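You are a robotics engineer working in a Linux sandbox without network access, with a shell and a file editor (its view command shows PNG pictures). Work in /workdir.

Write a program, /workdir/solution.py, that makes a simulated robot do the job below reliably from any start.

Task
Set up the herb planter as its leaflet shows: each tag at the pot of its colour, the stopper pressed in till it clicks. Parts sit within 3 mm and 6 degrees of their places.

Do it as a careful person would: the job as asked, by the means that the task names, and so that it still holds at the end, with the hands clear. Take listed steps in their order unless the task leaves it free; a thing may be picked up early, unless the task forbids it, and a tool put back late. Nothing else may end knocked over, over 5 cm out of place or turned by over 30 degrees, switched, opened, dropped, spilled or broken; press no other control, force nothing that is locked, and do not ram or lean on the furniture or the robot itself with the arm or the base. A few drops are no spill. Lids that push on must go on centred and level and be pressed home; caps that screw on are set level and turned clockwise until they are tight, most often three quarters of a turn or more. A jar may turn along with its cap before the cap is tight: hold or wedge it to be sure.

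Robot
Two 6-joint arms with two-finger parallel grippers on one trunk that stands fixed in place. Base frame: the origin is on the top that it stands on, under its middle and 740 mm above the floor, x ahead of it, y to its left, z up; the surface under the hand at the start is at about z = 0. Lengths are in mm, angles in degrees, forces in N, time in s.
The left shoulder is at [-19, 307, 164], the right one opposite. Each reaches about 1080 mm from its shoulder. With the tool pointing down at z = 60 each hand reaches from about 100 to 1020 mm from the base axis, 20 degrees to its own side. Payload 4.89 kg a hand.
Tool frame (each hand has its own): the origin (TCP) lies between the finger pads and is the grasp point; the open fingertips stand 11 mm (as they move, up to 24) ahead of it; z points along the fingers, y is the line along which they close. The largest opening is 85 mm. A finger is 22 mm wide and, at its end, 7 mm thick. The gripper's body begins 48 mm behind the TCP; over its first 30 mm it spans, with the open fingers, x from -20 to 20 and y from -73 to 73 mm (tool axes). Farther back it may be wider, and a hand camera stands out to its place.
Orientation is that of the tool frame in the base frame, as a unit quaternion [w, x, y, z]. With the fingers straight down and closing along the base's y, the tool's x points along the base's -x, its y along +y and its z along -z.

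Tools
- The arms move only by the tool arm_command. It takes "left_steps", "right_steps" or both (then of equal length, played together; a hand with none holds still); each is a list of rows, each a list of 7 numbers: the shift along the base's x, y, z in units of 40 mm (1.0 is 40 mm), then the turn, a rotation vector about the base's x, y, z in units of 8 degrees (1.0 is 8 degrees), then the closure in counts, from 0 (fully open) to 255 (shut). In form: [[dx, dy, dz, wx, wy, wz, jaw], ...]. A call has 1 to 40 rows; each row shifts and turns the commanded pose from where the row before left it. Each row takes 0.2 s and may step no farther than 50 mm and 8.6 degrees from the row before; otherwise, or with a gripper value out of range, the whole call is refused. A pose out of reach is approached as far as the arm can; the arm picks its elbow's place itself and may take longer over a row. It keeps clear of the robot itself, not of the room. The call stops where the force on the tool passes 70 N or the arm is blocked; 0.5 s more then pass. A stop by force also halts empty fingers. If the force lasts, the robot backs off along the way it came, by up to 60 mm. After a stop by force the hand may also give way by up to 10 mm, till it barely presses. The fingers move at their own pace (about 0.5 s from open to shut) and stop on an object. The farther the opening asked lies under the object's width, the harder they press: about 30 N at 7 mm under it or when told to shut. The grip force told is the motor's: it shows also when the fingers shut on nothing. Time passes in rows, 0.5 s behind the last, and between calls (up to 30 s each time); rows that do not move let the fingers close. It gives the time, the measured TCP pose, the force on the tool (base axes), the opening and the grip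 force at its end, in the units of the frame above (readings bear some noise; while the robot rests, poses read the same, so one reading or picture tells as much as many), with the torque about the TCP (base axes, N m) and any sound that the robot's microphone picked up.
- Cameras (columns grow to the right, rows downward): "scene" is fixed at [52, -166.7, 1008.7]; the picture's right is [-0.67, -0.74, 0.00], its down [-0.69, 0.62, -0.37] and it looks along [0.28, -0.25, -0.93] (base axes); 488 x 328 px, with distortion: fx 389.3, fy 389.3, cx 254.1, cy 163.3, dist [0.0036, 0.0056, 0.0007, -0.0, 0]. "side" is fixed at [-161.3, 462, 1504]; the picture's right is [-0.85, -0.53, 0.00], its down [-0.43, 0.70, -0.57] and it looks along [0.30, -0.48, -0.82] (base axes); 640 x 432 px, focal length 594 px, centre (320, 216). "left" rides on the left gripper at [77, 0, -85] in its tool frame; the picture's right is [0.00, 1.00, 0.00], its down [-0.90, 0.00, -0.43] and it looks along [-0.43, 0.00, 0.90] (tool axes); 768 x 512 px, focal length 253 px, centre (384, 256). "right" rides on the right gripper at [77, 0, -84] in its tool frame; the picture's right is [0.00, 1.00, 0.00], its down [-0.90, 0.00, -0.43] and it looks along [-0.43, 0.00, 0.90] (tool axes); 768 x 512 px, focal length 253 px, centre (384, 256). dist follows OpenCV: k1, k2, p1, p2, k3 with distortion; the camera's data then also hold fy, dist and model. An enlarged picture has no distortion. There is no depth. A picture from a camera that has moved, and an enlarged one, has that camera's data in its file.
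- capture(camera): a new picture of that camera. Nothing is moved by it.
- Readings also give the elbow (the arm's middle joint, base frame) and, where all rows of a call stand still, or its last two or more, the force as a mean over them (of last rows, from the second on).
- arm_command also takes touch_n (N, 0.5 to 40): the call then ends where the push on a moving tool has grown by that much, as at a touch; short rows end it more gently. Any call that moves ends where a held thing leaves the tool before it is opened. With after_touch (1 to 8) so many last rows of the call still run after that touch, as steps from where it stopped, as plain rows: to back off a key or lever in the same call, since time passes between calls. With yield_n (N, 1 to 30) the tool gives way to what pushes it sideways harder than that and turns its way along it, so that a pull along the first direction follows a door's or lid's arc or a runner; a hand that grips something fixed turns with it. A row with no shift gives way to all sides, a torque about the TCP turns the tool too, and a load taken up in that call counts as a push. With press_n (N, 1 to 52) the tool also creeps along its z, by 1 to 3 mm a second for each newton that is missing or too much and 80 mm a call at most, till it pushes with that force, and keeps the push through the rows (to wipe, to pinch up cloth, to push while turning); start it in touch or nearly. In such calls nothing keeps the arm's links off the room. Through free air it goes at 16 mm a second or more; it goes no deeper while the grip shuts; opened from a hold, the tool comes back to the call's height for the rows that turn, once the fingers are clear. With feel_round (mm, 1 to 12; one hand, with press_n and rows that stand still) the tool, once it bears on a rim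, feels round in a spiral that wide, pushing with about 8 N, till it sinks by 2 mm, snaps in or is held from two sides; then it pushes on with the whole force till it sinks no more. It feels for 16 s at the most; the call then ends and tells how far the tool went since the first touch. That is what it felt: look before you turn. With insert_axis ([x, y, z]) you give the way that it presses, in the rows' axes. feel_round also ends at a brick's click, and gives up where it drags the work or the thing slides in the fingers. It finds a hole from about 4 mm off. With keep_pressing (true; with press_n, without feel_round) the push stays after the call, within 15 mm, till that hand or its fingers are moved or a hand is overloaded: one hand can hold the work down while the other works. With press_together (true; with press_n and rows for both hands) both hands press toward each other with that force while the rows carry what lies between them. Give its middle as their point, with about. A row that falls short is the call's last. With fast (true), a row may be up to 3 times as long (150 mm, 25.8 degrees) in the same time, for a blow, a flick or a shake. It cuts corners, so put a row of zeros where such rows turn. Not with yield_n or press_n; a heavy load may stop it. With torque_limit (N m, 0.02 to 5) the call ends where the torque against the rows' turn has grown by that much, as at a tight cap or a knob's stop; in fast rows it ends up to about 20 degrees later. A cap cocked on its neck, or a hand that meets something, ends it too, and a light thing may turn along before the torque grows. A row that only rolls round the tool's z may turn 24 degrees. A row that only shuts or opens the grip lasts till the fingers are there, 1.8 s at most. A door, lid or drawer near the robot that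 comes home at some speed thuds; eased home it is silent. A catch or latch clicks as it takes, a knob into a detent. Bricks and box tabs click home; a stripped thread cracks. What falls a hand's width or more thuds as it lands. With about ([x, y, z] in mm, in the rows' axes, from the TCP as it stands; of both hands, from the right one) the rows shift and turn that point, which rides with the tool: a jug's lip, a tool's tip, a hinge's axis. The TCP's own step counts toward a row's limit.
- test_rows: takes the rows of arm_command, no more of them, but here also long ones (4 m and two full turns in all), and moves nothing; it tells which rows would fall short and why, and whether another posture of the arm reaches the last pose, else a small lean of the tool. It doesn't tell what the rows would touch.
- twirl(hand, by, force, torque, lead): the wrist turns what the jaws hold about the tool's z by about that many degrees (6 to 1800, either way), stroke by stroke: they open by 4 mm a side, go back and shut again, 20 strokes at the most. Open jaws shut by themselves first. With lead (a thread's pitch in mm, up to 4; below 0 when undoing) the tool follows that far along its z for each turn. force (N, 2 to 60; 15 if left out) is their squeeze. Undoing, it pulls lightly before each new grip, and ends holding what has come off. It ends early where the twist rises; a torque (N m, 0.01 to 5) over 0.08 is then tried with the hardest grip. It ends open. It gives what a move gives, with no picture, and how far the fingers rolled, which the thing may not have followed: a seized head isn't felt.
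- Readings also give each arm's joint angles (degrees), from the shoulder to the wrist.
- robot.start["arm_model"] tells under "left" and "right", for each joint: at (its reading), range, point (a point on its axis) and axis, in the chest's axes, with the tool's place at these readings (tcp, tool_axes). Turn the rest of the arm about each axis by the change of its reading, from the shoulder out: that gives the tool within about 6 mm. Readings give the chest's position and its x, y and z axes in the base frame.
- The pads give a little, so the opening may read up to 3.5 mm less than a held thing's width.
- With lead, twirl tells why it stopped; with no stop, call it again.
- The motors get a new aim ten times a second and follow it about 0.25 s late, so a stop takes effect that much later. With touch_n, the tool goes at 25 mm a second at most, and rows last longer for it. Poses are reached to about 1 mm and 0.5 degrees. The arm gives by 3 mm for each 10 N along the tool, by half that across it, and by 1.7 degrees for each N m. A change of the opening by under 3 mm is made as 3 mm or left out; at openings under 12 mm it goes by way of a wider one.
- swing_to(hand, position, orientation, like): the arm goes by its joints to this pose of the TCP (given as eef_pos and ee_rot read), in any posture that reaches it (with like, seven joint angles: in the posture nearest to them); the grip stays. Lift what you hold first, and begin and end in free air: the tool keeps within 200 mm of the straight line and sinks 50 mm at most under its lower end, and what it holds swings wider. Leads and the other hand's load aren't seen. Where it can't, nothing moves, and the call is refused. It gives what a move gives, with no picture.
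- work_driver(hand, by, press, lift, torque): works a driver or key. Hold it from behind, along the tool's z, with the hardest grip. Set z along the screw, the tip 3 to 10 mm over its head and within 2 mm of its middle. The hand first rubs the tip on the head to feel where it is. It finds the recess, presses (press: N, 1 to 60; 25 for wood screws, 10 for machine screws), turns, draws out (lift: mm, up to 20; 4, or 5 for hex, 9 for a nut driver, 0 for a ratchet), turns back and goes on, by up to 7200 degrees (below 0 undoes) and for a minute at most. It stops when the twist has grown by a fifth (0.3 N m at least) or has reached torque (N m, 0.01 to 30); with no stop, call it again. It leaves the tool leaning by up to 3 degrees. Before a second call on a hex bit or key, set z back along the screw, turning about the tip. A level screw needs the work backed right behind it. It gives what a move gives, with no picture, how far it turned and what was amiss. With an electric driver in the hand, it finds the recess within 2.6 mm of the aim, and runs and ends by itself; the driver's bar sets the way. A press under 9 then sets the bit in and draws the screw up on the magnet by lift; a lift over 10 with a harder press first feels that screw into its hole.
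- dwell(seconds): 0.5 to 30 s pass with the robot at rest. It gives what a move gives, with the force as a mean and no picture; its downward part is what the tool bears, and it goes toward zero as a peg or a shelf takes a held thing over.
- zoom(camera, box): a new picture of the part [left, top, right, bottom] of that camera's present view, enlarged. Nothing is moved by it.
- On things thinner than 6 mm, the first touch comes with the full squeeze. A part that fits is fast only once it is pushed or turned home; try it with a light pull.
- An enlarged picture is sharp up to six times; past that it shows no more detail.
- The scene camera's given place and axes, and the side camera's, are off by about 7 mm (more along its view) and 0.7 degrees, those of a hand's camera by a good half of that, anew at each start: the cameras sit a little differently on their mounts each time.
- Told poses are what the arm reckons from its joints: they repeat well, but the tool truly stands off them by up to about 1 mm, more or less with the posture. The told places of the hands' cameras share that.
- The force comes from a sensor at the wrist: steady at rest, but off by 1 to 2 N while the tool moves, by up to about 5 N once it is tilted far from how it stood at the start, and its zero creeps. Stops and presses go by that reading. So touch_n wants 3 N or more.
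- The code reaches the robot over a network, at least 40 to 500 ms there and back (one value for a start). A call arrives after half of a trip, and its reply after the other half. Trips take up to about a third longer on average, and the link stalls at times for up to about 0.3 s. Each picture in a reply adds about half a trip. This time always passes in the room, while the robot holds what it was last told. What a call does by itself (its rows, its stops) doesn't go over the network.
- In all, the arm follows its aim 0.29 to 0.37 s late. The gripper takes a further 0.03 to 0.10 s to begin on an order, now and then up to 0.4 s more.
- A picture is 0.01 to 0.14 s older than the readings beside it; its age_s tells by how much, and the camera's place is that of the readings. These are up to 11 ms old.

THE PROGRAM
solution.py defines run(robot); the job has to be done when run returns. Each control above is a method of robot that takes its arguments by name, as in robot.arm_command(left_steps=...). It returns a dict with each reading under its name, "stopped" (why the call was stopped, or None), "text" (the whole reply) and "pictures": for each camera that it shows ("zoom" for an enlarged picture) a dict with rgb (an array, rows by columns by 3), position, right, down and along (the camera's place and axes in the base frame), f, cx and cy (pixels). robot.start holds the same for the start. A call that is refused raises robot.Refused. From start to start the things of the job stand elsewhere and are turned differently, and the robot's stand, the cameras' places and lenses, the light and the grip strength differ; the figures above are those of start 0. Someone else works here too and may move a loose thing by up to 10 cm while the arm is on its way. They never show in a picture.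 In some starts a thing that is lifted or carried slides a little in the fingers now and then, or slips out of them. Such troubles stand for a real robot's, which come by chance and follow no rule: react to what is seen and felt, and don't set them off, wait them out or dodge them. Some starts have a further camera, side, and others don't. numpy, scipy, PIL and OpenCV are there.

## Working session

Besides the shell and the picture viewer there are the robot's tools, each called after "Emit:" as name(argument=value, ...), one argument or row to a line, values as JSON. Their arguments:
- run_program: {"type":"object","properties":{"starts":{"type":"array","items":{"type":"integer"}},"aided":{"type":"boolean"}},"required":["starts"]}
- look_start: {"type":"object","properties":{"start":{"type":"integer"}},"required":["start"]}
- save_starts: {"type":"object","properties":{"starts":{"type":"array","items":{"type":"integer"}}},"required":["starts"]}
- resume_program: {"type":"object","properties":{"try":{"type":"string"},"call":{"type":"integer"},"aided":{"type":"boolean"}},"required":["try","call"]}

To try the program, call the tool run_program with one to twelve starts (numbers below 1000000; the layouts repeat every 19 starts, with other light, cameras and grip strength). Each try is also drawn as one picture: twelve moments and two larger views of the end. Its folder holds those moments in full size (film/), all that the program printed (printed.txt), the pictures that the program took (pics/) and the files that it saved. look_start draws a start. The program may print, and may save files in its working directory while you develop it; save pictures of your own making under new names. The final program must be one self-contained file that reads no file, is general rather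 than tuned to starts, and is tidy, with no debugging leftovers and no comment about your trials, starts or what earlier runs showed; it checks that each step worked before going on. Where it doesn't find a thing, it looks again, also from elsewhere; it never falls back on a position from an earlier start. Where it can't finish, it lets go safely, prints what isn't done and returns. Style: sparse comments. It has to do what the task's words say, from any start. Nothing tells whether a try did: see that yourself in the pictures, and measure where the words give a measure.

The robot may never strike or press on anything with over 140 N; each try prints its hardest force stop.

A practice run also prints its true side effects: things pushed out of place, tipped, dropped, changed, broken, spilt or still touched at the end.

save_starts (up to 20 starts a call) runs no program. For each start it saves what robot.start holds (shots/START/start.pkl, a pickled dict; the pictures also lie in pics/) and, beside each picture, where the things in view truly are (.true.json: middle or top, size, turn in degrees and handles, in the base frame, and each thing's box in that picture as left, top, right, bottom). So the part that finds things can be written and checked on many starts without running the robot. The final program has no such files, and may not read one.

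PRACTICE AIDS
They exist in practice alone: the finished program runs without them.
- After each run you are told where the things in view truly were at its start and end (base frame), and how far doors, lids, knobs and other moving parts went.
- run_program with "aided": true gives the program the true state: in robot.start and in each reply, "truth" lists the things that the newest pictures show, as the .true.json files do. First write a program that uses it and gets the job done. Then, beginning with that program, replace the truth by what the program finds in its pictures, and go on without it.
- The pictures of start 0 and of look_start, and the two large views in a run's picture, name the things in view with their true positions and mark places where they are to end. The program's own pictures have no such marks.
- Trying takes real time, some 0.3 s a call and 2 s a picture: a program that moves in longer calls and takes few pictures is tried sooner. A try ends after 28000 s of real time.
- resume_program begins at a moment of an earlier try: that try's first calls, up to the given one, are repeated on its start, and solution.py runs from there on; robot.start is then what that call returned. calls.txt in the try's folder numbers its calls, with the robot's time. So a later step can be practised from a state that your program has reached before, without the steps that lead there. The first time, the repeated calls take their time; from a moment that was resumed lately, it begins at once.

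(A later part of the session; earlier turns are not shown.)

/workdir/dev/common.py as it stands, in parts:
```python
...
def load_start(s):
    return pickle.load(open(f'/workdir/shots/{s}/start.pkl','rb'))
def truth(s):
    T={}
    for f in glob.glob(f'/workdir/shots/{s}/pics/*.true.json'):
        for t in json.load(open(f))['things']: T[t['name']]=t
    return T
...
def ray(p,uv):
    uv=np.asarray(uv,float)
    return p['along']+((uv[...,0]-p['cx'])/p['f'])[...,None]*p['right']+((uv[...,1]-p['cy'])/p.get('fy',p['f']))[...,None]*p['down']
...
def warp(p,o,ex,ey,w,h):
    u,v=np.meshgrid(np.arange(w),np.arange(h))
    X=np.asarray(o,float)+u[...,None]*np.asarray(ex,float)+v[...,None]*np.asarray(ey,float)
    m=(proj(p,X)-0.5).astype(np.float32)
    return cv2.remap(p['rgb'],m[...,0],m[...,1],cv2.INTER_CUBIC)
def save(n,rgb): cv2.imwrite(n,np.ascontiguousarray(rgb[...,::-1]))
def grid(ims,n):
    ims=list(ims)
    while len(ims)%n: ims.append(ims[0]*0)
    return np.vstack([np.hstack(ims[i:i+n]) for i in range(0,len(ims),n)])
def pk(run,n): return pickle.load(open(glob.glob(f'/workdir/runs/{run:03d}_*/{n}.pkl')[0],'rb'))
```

View /tmp/a.png

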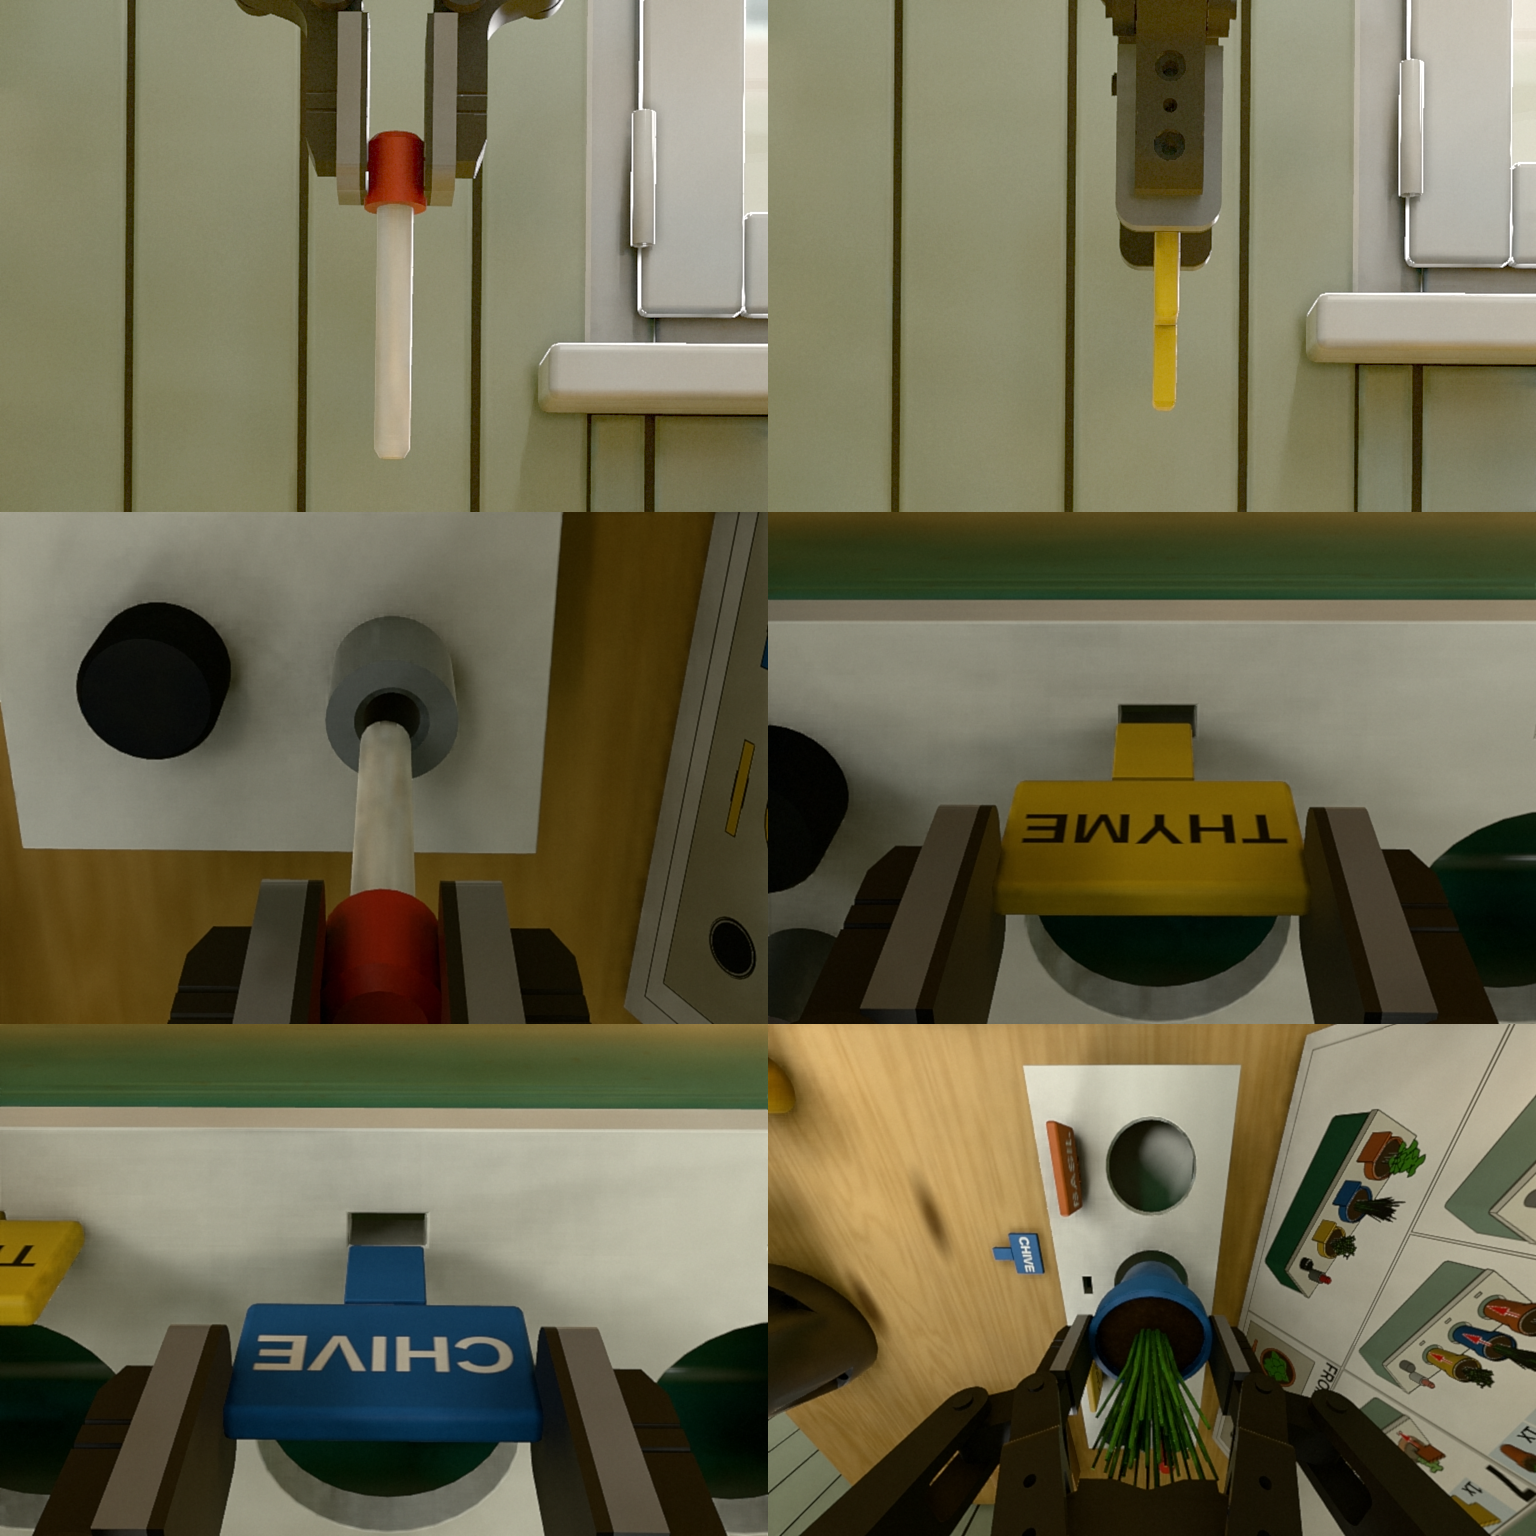

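```bash
cd /workdir/dev; cat >> common.py <<'EOF'
def tri(obs):
    A=np.zeros((3,3));b=np.zeros(3)
    for o,d in obs:
        d=d/np.linalg.norm(d);M=np.eye(3)-np.outer(d,d);A+=M;b+=M@o
    X=np.linalg.solve(A,b)
    return np.round(X),[round(float(np.linalg.norm(np.cross(X-o,d/np.linalg.norm(d)))),1) for o,d in obs]
EOF
python3 -c "
from common import *
def ob(s,cam,uv):
    p=load_start(s)['pictures'][cam];return p['position'],ray(p,uv)
print('bottom',tri([ob(0,'side',(365,385)),ob(6,'side',(405,301)),ob(8,'side',(405,319)),ob(4,'side',(350,368)),ob(1,'side',(510,245)),ob(3,'side',(508,222))]))
print('joint',tri([ob(0,'side',(490,290)),ob(6,'side',(540,102)),ob(8,'side',(520,108)),ob(4,'side',(535,108))]))
print('head',tri([ob(0,'side',(495,215)),ob(6,'side',(528,36)),ob(8,'side',(515,38))]))
print('bracket tip',tri([ob(0,'side',(338,370)),ob(1,'side',(455,248)),ob(2,'side',(480,200)),ob(3,'side',(450,228)),ob(4,'side',(322,345))]))
print('foot',tri([ob(1,'side',(497,300)),ob(2,'side',(514,248)),ob(3,'side',(488,272))]))
# sill from the level views
for run,n,uv in [(10,'fs',(768-540,512-345)),(10,'fs',(768-540,512-412)),(9,'ss',(768-540,512-130)),(9,'ss',(768-540,512-198))]:
    p=pk(run,n);d=ray(p,uv);print(n,p['position']+d*(-735-p['position'][1])/d[1])
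p=pk(7,'g0');save('/tmp/a.png',grid([pk(4,'p1')['rgb'],pk(6,'g0')['rgb']],2))
"
python3 -c "
from common import *
p=pk(6,'g0')
im=warp(p,[309+45,-116,100],[-.1,0,0],[0,0,-.1],900,1100)
for i in range(0,900,50): im[:,i]=im[:,i]//2+np.array([0,0,100],np.uint8)
for i in range(0,1100,50): im[i]=im[i]//2+np.array([0,0,100],np.uint8)
save('/tmp/a.png',im[300:])
"
```

```text
bottom (array([ -3.,   6., 110.]), [1.8, 20.5, 20.3, 6.3, 12.0, 8.9])
joint (array([-160.,    8.,  764.]), [1.3, 5.5, 5.5, 4.1])
head (array([-114.,  -46.,  850.]), [8.1, 8.6, 4.9])
bracket tip (array([ 77.,  -5., 106.]), [12.2, 6.2, 8.5, 5.3, 7.2])
foot (array([ 9.,  9., 13.]), [1.2, 4.2, 5.3])
fs [ 300.58952648 -735.          283.31613764]
fs [ 300.60904998 -735.          248.47947375]
ss [ 300.25951223 -735.          283.81240761]
ss [ 300.289892   -735.          248.45549936]
```

```bash
cd /workdir; ls -la; ls dev runs shots | head -80; cat dev/common.py; cat dev/explib.py
```

```text
total 36
drwxr-xr-x  7 agent agent 4096 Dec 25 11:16 .
drwxr-xr-x 22 root  root  4096 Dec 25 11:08 ..
drwxr-xr-x  2 agent agent 4096 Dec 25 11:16 dev
drwxr-xr-x  2 agent agent 4096 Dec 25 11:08 pics
drwxr-xr-x 11 agent agent 4096 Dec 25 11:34 runs
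drwxr-xr-x 21 agent agent 4096 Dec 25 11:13 shots
-rw-r--r--  1 agent agent 4274 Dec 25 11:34 solution.py
drwxr-xr-x  3 agent agent 4096 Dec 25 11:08 start0
dev:
common.py
explib.py

runs:
002_start0
003_start0
004_start0
005_start0
006_start0
007_start0
008_start0
009_start0
010_start0

shots:
0
1
10
11
12
13
14
15
16
17
18
2
3
4
5
6
7
8
9
import pickle,json,glob,os
import numpy as np, cv2
def load_start(s):
    return pickle.load(open(f'/workdir/shots/{s}/start.pkl','rb'))
def truth(s):
    T={}
    for f in glob.glob(f'/workdir/shots/{s}/pics/*.true.json'):
        for t in json.load(open(f))['things']: T[t['name']]=t
    return T
def load_pic(path):
    p=json.load(open(path[:-4]+'.json'))
    for k in ('position','right','down','along'): p[k]=np.array(p[k],float)
    p['rgb']=cv2.imread(path)[...,::-1].copy()
    return p
def proj(p,X):
    d=np.asarray(X,float)-p['position']
    z=d@p['along']
    return np.stack([p['cx']+p['f']*(d@p['right'])/z,p['cy']+p.get('fy',p['f'])*(d@p['down'])/z],-1)
def ray(p,uv):
    uv=np.asarray(uv,float)
    return p['along']+((uv[...,0]-p['cx'])/p['f'])[...,None]*p['right']+((uv[...,1]-p['cy'])/p.get('fy',p['f']))[...,None]*p['down']
def onz(p,uv,z):
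    r=ray(p,uv); return p['position']+r*((z-p['position'][2])/r[...,2])[...,None]
def warp(p,o,ex,ey,w,h):
    u,v=np.meshgrid(np.arange(w),np.arange(h))
    X=np.asarray(o,float)+u[...,None]*np.asarray(ex,float)+v[...,None]*np.asarray(ey,float)
    m=(proj(p,X)-0.5).astype(np.float32)
    return cv2.remap(p['rgb'],m[...,0],m[...,1],cv2.INTER_CUBIC)
def save(n,rgb): cv2.imwrite(n,np.ascontiguousarray(rgb[...,::-1]))
def grid(ims,n):
    ims=list(ims)
    while len(ims)%n: ims.append(ims[0]*0)
    return np.vstack([np.hstack(ims[i:i+n]) for i in range(0,len(ims),n)])
def pk(run,n): return pickle.load(open(glob.glob(f'/workdir/runs/{run:03d}_*/{n}.pkl')[0],'rb'))
def tri(obs):
    A=np.zeros((3,3));b=np.zeros(3)
    for o,d in obs:
        d=d/np.linalg.norm(d);M=np.eye(3)-np.outer(d,d);A+=M;b+=M@o
    X=np.linalg.solve(A,b)
    return np.round(X),[round(float(np.linalg.norm(np.cross(X-o,d/np.linalg.norm(d)))),1) for o,d in obs]
import cv2, time, pickle
import numpy as np
from scipy.spatial.transform import Rotation as Rot
R0=np.diag([-1.,1,-1])
def Rz(a): return Rot.from_euler('z',a,degrees=True).as_matrix()
def Ry(a): return Rot.from_euler('y',a,degrees=True).as_matrix()
def Rx(a): return Rot.from_euler('x',a,degrees=True).as_matrix()
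def proj(p,X):
    d=np.asarray(X,float)-p['position']
    z=d@p['along']
    return np.stack([p['cx']+p['f']*(d@p['right'])/z,p['cy']+p.get('fy',p['f'])*(d@p['down'])/z],-1)
class Arm:
    def __init__(s,robot,name):
        s.robot,s.name,s.jaw=robot,name,0
        s.read(robot.start)
    def read(s,r):
        s.r=r
        if s.name+'_eef_pos' in r:
            s.p=np.array(r[s.name+'_eef_pos']);w,x,y,z=r[s.name+'_ee_rot']
            s.R=Rot.from_quat([x,y,z,w]).as_matrix()
        if s.name in r.get('pictures',{}): s.pic=r['pictures'][s.name]
    def rows(s,rows,**k):
        t=time.time()
        r=s.robot.arm_command(**{s.name+'_steps':[[float(v) for v in q] for q in rows]},**k)
        s.read(r)
        n=s.name
        print(n[0],len(rows),k,r[n+'_eef_pos'],'F',r[n+'_contact_force'],'w',r[n+'_grip_width'],r[n+'_grasp_force'],(r['stopped'] or '')[:50],r.get('sound',''))
        return r
    def go(s,p=None,R=None,jaw=None,step=35,turn=8,hold=0,**k):
        p=s.p if p is None else np.array(p,float);R=s.R if R is None else R
        if jaw is not None: s.jaw=jaw
        d=p-s.p;w=Rot.from_matrix(R@s.R.T).as_rotvec(degrees=True)
        n=int(max(1,np.ceil(np.linalg.norm(d)/step),np.ceil(np.linalg.norm(w)/turn)))
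        rows=[[*(d/n/40),*(w/n/8),s.jaw]]*n+[[0]*6+[s.jaw]]*hold
        for i in range(0,len(rows),40): r=s.rows(rows[i:i+40],**k)
        return r
    def zoom(s,X,half,name):
        uv=proj(s.pic,X);h=max(half*s.pic['f']/((np.array(X)-s.pic['position'])@s.pic['along']),43)
        cx=np.clip(uv[0],1.5*h,768-1.5*h);cy=np.clip(uv[1],h,512-h)
        t=time.time()
        r=s.robot.zoom(camera=s.name,box=[float(cx-1.5*h),float(cy-h),float(cx+1.5*h),float(cy+h)])
        p=r['pictures']['zoom']
        p=dict(p,tcp=s.p,R=s.R)
        pickle.dump(p,open(name+'.pkl','wb'))
        return r
    def keep(s,name):
        s.read(s.robot.capture(camera=s.name))
        pickle.dump(dict(s.pic,tcp=s.p,R=s.R),open(name+'.pkl','wb'))
def J(w): return (85.1-w)/0.3333
def tip(w): return 11+np.sqrt(57.5**2-(37-(85-w)/2)**2)-44
def tr(A,name):
    A.keep('tmp')
    T=A.r['truth'];T=T['things'] if isinstance(T,dict) else T
    for t in T:
        if t['name']==name:
            print('   TRUTH',name,t['centre'],t['yaw'],t['tilt'],t['foot_top_z']);return np.array(t['centre'],float),t['yaw']
    print('   TRUTH none',name)
```

View /tmp/a.png

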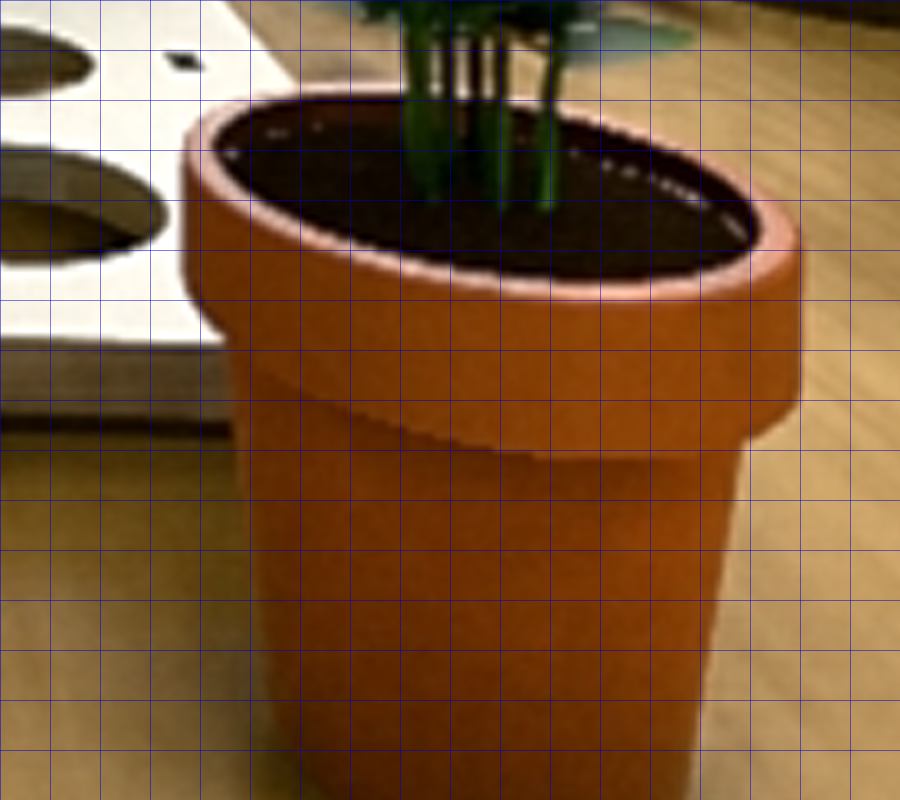

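View /workdir/start0/pics/000_side.png

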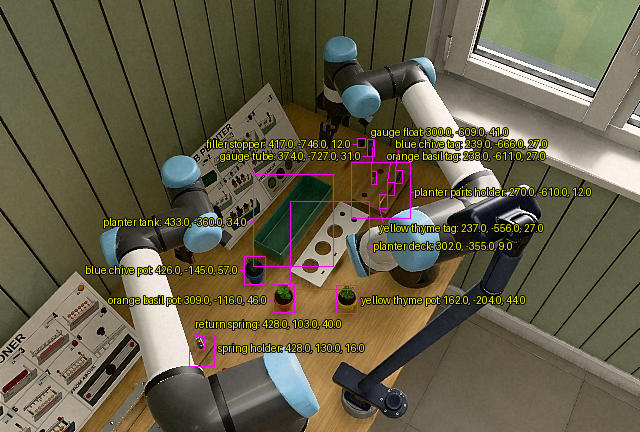

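```bash
cd /workdir; cat solution.py; cat shots/0/pics/000_left.true.json | head -60; ls shots/0/pics; cat > /tmp/l.py <<'E'
import sys; sys.path.insert(0,'dev')
from common import *
for s in range(19):
    T=truth(s); st=load_start(s)
    tk=T['planter tank']['centre']
    print(s,'tank',np.round(tk[:2]),'L',np.round(st['left_eef_pos']),'R',np.round(st['right_eef_pos']), list(st['pictures']))
    print('   ',' '.join(f"{n.split()[0][:3]}{n.split()[-1][:3]}({T[n]['centre'][0]:.0f},{T[n]['centre'][1]:.0f},{T[n]['yaw']:.0f})" for n in ['planter deck','planter parts holder','filler stopper','gauge tube','orange basil pot','blue chive pot','yellow thyme pot','herb planter leaflet'] if n in T))
E
python /tmp/l.py
```

```text
import cv2, time, pickle
import numpy as np
from scipy.spatial.transform import Rotation as Rot
R0=np.diag([-1.,1,-1])
def Rz(a): return Rot.from_euler('z',a,degrees=True).as_matrix()
def Ry(a): return Rot.from_euler('y',a,degrees=True).as_matrix()
def Rx(a): return Rot.from_euler('x',a,degrees=True).as_matrix()
def proj(p,X):
    d=np.asarray(X,float)-p['position']
    z=d@p['along']
    return np.stack([p['cx']+p['f']*(d@p['right'])/z,p['cy']+p.get('fy',p['f'])*(d@p['down'])/z],-1)
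class Arm:
    def __init__(s,robot,name):
        s.robot,s.name,s.jaw=robot,name,0
        s.read(robot.start)
    def read(s,r):
        s.r=r
        if s.name+'_eef_pos' in r:
            s.p=np.array(r[s.name+'_eef_pos']);w,x,y,z=r[s.name+'_ee_rot']
            s.R=Rot.from_quat([x,y,z,w]).as_matrix()
        if s.name in r.get('pictures',{}): s.pic=r['pictures'][s.name]
    def rows(s,rows,**k):
        t=time.time()
        r=s.robot.arm_command(**{s.name+'_steps':[[float(v) for v in q] for q in rows]},**k)
        s.read(r)
        n=s.name
        print(n[0],len(rows),k,r[n+'_eef_pos'],'F',r[n+'_contact_force'],'w',r[n+'_grip_width'],r[n+'_grasp_force'],(r['stopped'] or '')[:50],r.get('sound',''))
        return r
    def go(s,p=None,R=None,jaw=None,step=35,turn=8,hold=0,**k):
        p=s.p if p is None else np.array(p,float);R=s.R if R is None else R
        if jaw is not None: s.jaw=jaw
        d=p-s.p;w=Rot.from_matrix(R@s.R.T).as_rotvec(degrees=True)
        n=int(max(1,np.ceil(np.linalg.norm(d)/step),np.ceil(np.linalg.norm(w)/turn)))
        rows=[[*(d/n/40),*(w/n/8),s.jaw]]*n+[[0]*6+[s.jaw]]*hold
        for i in range(0,len(rows),40): r=s.rows(rows[i:i+40],**k)
        return r
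    def zoom(s,X,half,name):
        uv=proj(s.pic,X);h=max(half*s.pic['f']/((np.array(X)-s.pic['position'])@s.pic['along']),43)
        cx=np.clip(uv[0],1.5*h,768-1.5*h);cy=np.clip(uv[1],h,512-h)
        t=time.time()
        r=s.robot.zoom(camera=s.name,box=[float(cx-1.5*h),float(cy-h),float(cx+1.5*h),float(cy+h)])
        p=r['pictures']['zoom']
        p=dict(p,tcp=s.p,R=s.R)
        pickle.dump(p,open(name+'.pkl','wb'))
        return r
    def keep(s,name):
        s.read(s.robot.capture(camera=s.name))
        pickle.dump(dict(s.pic,tcp=s.p,R=s.R),open(name+'.pkl','wb'))
def J(w): return (85.1-w)/0.3333
def tip(w): return 11+np.sqrt(57.5**2-(37-(85-w)/2)**2)-44
def tr(A,name):
    A.keep('tmp')
    T=A.r['truth'];T=T['things'] if isinstance(T,dict) else T
    for t in T:
        if t['name']==name:
            print('   TRUTH',name,t['centre'],t['yaw'],t['tilt'],t['foot_top_z']);return np.array(t['centre'],float),t['yaw']
    print('   TRUTH none',name)
def run(robot):
    A=Arm(robot,'right');B=Arm(robot,'left')
    A.read(robot.dwell(seconds=0.5));B.read(A.r)
    B.keep('g')
    d=np.array([434,-360,78.])
    def hole(x,y): return d+[y,-x,0]
    def job(name,R,w,ztip,z0,target,depth,tag,R2=None,gap=11,err=(0,0,0),look=True):
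        c,yaw=tr(A,name)
        A.go([c[0],c[1],220],R,jaw=J(w+gap))
        for i in range(2):
            c,yaw=tr(A,name)
            g=np.array([c[0],c[1],ztip])-R[:,2]*tip(w)
            A.go(g+[0,0,50])
        A.go(g,step=8,touch_n=8);A.keep(tag+'0');tr(A,name)
        A.go(jaw=255,hold=3);A.keep(tag+'1')
        A.go(g+[0,0,30],step=10);A.go(g+[0,0,170])
        off=g-[c[0],c[1],z0]
        if R2 is not None: off=R2@R.T@off;R=R2
        if look:
            A.go(np.array([380,-290,190.])+off,R);B.zoom([380,-290,190+ztip/2+10],55,tag+'s');A.keep(tag+'2')
        target=target+err
        A.go(target+off+[0,0,110],R);A.go(target+off+[0,0,4]);A.keep(tag+'3');A.zoom(target+[0,0,15],40,tag+'3z');tr(A,name)
        r=A.go(target+off-[0,0,depth+3],step=4,touch_n=6);tr(A,name)
        A.go(jaw=J(w+8),hold=2);A.go(A.p+[0,0,110]);tr(A,name)
        return off
    job('gauge float',Rz(-90)@R0,14,63,5,hole(106,21)+[0,0,22],54,'f')
    job('yellow thyme tag',Rz(1)@R0,40,40.5,5,hole(40,-33),20,'y',R2=R0,gap=5)
    job('blue chive tag',Rz(1)@R0,40,40.5,5,hole(-30,-33),20,'b',R2=R0,gap=5,err=(1.2,0,0))
    job('orange basil tag',Rz(1)@R0,40,35,5,hole(-100,-33),20,'o',R2=R0,gap=5,err=(0,1.2,0),look=False)
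    B.go([380,100,250])
    job('blue chive pot',Rz(-90)@R0,56,45,0,hole(-30,9),40,'bp',look=False)
{"time_s": 0.0, "things": [{"name": "planter deck", "centre": [302.0, -355.0, 9.0], "size": [290.0, 102.0, 17.0], "yaw": -90.0, "tilt": 0, "foot_top_z": [0.0, 17.0], "box": [0, 0, 241, 91]}, {"name": "orange basil pot", "centre": [309.0, -116.0, 46.0], "size": [56.0, 56.0, 92.0], "yaw": -33.0, "tilt": 0, "foot_top_z": [0.0, 92.0], "box": [261, 0, 331, 70]}, {"name": "orange basil tag", "centre": [238.0, -611.0, 27.0], "size": [40.0, 5.0, 44.0], "yaw": -89.0, "tilt": 0, "foot_top_z": [5.0, 49.0]}, {"name": "blue chive pot", "centre": [426.0, -145.0, 57.0], "size": [56.0, 56.0, 114.0], "yaw": -35.0, "tilt": 0, "foot_top_z": [0.0, 114.0], "box": [254, 133, 316, 183]}, {"name": "blue chive tag", "centre": [239.0, -666.0, 27.0], "size": [40.0, 5.0, 44.0], "yaw": -89.0, "tilt": 0, "foot_top_z": [5.0, 49.0]}, {"name": "yellow thyme pot", "centre": [162.0, -204.0, 44.0], "size": [56.0, 56.0, 88.0], "yaw": -142.0, "tilt": 0, "foot_top_z": [0.0, 88.0]}, {"name": "yellow thyme tag", "centre": [237.0, -556.0, 27.0], "size": [40.0, 5.0, 44.0], "yaw": -89.0, "tilt": 0, "foot_top_z": [5.0, 49.0]}, {"name": "gauge tube", "centre": [374.0, -727.0, 31.0], "size": [22.0, 22.0, 62.0], "yaw": 70.0, "tilt": 0, "foot_top_z": [0.0, 62.0]}, {"name": "gauge float", "centre": [300.0, -609.0, 41.0], "size": [14.0, 14.0, 72.0], "yaw": -89.0, "tilt": 0, "foot_top_z": [5.0, 77.0]}, {"name": "filler stopper", "centre": [417.0, -746.0, 12.0], "size": [25.0, 25.0, 24.0], "yaw": 95.0, "tilt": 0, "foot_top_z": [0.0, 24.0]}, {"name": "return spring", "centre": [428.0, 103.0, 40.0], "size": [14.0, 14.0, 56.0], "yaw": -90.0, "tilt": 0, "foot_top_z": [12.0, 68.0], "box": [479, 154, 507, 170]}, {"name": "return spring",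 "centre": [428.0, 157.0, 40.0], "size": [14.0, 14.0, 56.0], "yaw": -90.0, "tilt": 0, "foot_top_z": [12.0, 68.0], "box": [519, 154, 554, 170]}, {"name": "planter tank", "centre": [433.0, -360.0, 34.0], "size": [290.0, 102.0, 68.0], "yaw": -90.0, "tilt": 0, "foot_top_z": [0.0, 68.0], "box": [0, 113, 258, 209]}, {"name": "spring holder", "centre": [428.0, 130.0, 16.0], "size": [100.0, 50.0, 32.0], "yaw": -90.0, "tilt": 0, "foot_top_z": [0.0, 32.0], "box": [462, 139, 545, 179]}, {"name": "planter parts holder", "centre": [270.0, -610.0, 12.0], "size": [170.0, 120.0, 23.0], "yaw": -89.0, "tilt": 0, "foot_top_z": [0.0, 23.0]}, {"name": "post cap", "centre": [333.0, 125.0, 10.0], "size": [18.0, 18.0, 20.0], "yaw": -90.0, "tilt": 0, "foot_top_z": [0.0, 21.0], "box": [505, 65, 526, 86]}]}000_left.json
000_left.png
000_left.true.json
000_right.json
000_right.png
000_right.true.json
000_scene.json
000_scene.png
000_scene.true.json
000_side.json
000_side.png
000_side.true.json
0 tank [ 433. -360.] L [474. -34. 292.] R [ 369. -491.  322.] ['scene', 'right', 'left', 'side']
    pladec(302,-355,-90) plahol(270,-610,-89) filsto(417,-746,95) gautub(374,-727,70) orapot(309,-116,-33) blupot(426,-145,-35) yelpot(162,-204,-142)
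1 tank [ 383. -210.] L [473. -44. 288.] R [ 358. -432.  306.] ['scene', 'right', 'left', 'side']
    pladec(127,-153,5) plahol(376,-481,-81) filsto(457,-527,79) gautub(242,-392,-3) orapot(305,111,-132) blupot(423,40,-21) yelpot(198,25,-101) herlea(572,-227,-90)
2 tank [ 433. -160.] L [561. -14. 303.] R [ 304. -472.  334.] ['scene', 'right', 'left', 'side']
    pladec(191,-173,132) plahol(328,-423,-98) filsto(396,-474,-126) gautub(334,-550,55) orapot(369,183,-82) blupot(421,76,-152) yelpot(332,59,177) herlea(616,-176,-86)
3 tank [ 433. -160.] L [561.   0. 315.] R [ 335. -450.  350.] ['scene', 'right', 'left', 'side']
    pladec(179,-168,63) plahol(341,-423,-93) filsto(365,-553,-64) gautub(324,-301,-82) orapot(246,220,-2) blupot(421,113,-13) yelpot(292,104,-19) herlea(635,-145,-89)
4 tank [ 383. -210.] L [553. -93. 288.] R [ 394. -505.  255.] ['scene', 'right', 'left', 'side']
    pladec(131,-175,-163) plahol(369,-470,-89) filsto(326,-601,-154) gautub(296,-333,32) orapot(349,106,-29) blupot(502,27,-68) yelpot(225,58,86) herlea(565,-273,-86)
5 tank [ 433. -160.] L [384. -63. 337.] R [ 348. -516.  271.] ['scene', 'right', 'left', 'side']
    pladec(151,-162,-161) plahol(354,-419,-88) filsto(343,-532,-136) gautub(236,-311,136) orapot(369,144,79) blupot(371,54,-1) yelpot(277,124,103) herlea(646,-131,-90)
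6 tank [ 433. -160.] L [472. -49. 261.] R [ 309. -469.  322.] ['scene', 'right', 'left', 'side']
    pladec(221,-162,38) plahol(329,-419,-98) filsto(399,-541,84) gautub(516,-460,138) orapot(355,186,122) blupot(450,70,-132) yelpot(244,65,-124) herlea(645,-62,-91)
7 tank [ 433. -260.] L [474. -18. 261.] R [ 154. -668.  399.] ['scene', 'right', 'left', 'side']
    pladec(207,-207,63) filsto(504,-602,80) gautub(181,-480,77) orapot(306,115,-101) blupot(564,83,134) yelpot(268,16,-95) herlea(637,-246,-86)
8 tank [ 433. -160.] L [559. -44. 317.] R [ 330. -454.  339.] ['scene', 'right', 'left', 'side']
    pladec(193,-185,43) plahol(343,-457,-87) filsto(433,-485,127) gautub(170,-360,-22) orapot(408,93,-34) blupot(558,132,-105) yelpot(304,16,154) herlea(607,-156,-91)
9 tank [ 383. -110.] L [467. -91. 290.] R [ 322. -460.  304.] ['scene', 'right', 'left', 'side']
    pladec(195,-75,86) plahol(313,-365,-99) filsto(329,-486,13) gautub(483,-486,-35) orapot(359,261,-94) blupot(391,120,-106) yelpot(197,229,30) herlea(595,-131,-89)
10 tank [ 433. -160.] L [560. -33. 302.] R [ 372. -475.  298.] ['scene', 'right', 'left', 'side']
    pladec(180,-148,-12) plahol(346,-414,-88) filsto(382,-541,14) gautub(174,-308,-153) orapot(283,21,-169) blupot(444,38,-86) yelpot(177,4,102) herlea(620,-150,-93)
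11 tank [ 383. -110.] L [387. -37. 329.] R [ 326. -346.  277.] ['scene', 'right', 'left', 'side']
    pladec(238,-110,-90) plahol(320,-394,-62) filsto(372,-429,-62) gautub(114,-162,-81) orapot(437,186,-66) blupot(329,128,52) yelpot(163,123,111) herlea(562,-180,-89)
12 tank [ 433. -160.] L [473. -46. 269.] R [ 338. -449.  296.] ['scene', 'right', 'left', 'side']
    pladec(165,-158,-110) plahol(335,-427,-94) filsto(374,-555,-153) gautub(524,-414,-168) orapot(286,125,-93) blupot(442,77,112) yelpot(171,72,53) herlea(638,-161,-91)
13 tank [ 383. -110.] L [389.  -1. 359.] R [ 326. -345.  278.] ['scene', 'right', 'left', 'side']
    pladec(193,-95,-78) plahol(308,-373,-72) filsto(341,-513,118) gautub(130,-290,172) orapot(295,260,61) blupot(461,163,96) yelpot(208,170,-174) herlea(568,-118,-85)
14 tank [ 383. -210.] L [471. -60. 284.] R [ 486. -510.  352.] ['scene', 'right', 'left', 'side']
    pladec(160,-202,119) plahol(359,-489,-101) filsto(301,-615,87) gautub(237,-556,126) orapot(354,139,52) blupot(368,35,-109) yelpot(232,30,148) herlea(561,-114,-92)
15 tank [ 383. -110.] L [384. -59. 323.] R [ 309. -468.  285.] ['scene', 'right', 'left', 'side']
    pladec(208,-114,-81) plahol(363,-369,-90) filsto(324,-486,76) gautub(255,-366,-55) orapot(368,165,12) blupot(373,79,-180) yelpot(247,155,73) herlea(559,-59,-86)
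16 tank [ 383. -110.] L [388.  -5. 359.] R [ 318. -463.  323.] ['scene', 'right', 'left', 'side']
    pladec(197,-117,-116) plahol(345,-380,-93) filsto(416,-419,-92) gautub(247,-484,158) orapot(438,257,67) blupot(412,173,-93) yelpot(201,109,-79) herlea(583,-82,-92)
17 tank [ 383. -110.] L [387. -38. 325.] R [ 282. -382.  314.] ['scene', 'right', 'left', 'side']
    pladec(238,-111,86) plahol(353,-388,-89) filsto(439,-445,-77) gautub(101,-123,21) orapot(381,270,104) blupot(293,112,162) yelpot(237,212,43) herlea(574,-29,-95)
18 tank [ 433. -260.] L [475. -25. 265.] R [ 162. -674.  359.] ['scene', 'right', 'left', 'side']
    pladec(197,-203,120) filsto(350,-626,2) gautub(195,-396,105) orapot(354,111,97) blupot(418,-38,-3) yelpot(316,19,-23) herlea(629,-203,-93)
```

```bash
cd /workdir; cat > /tmp/l.py <<'E'
import sys; sys.path.insert(0,'dev')
from common import *
ims=[load_start(s)['pictures']['right']['rgb'] for s in (1,4,7,9,13,17)]
save('/tmp/a.png',grid(ims,2))
ims=[pk(10,n)['rgb'] for n in ('y0','y1','y3','y3z','bp0','bp3')]
save('/tmp/b.png',grid([cv2.resize(i,(768,512)) for i in ims],2))
E
python /tmp/l.py
```

```text
(no output)
```

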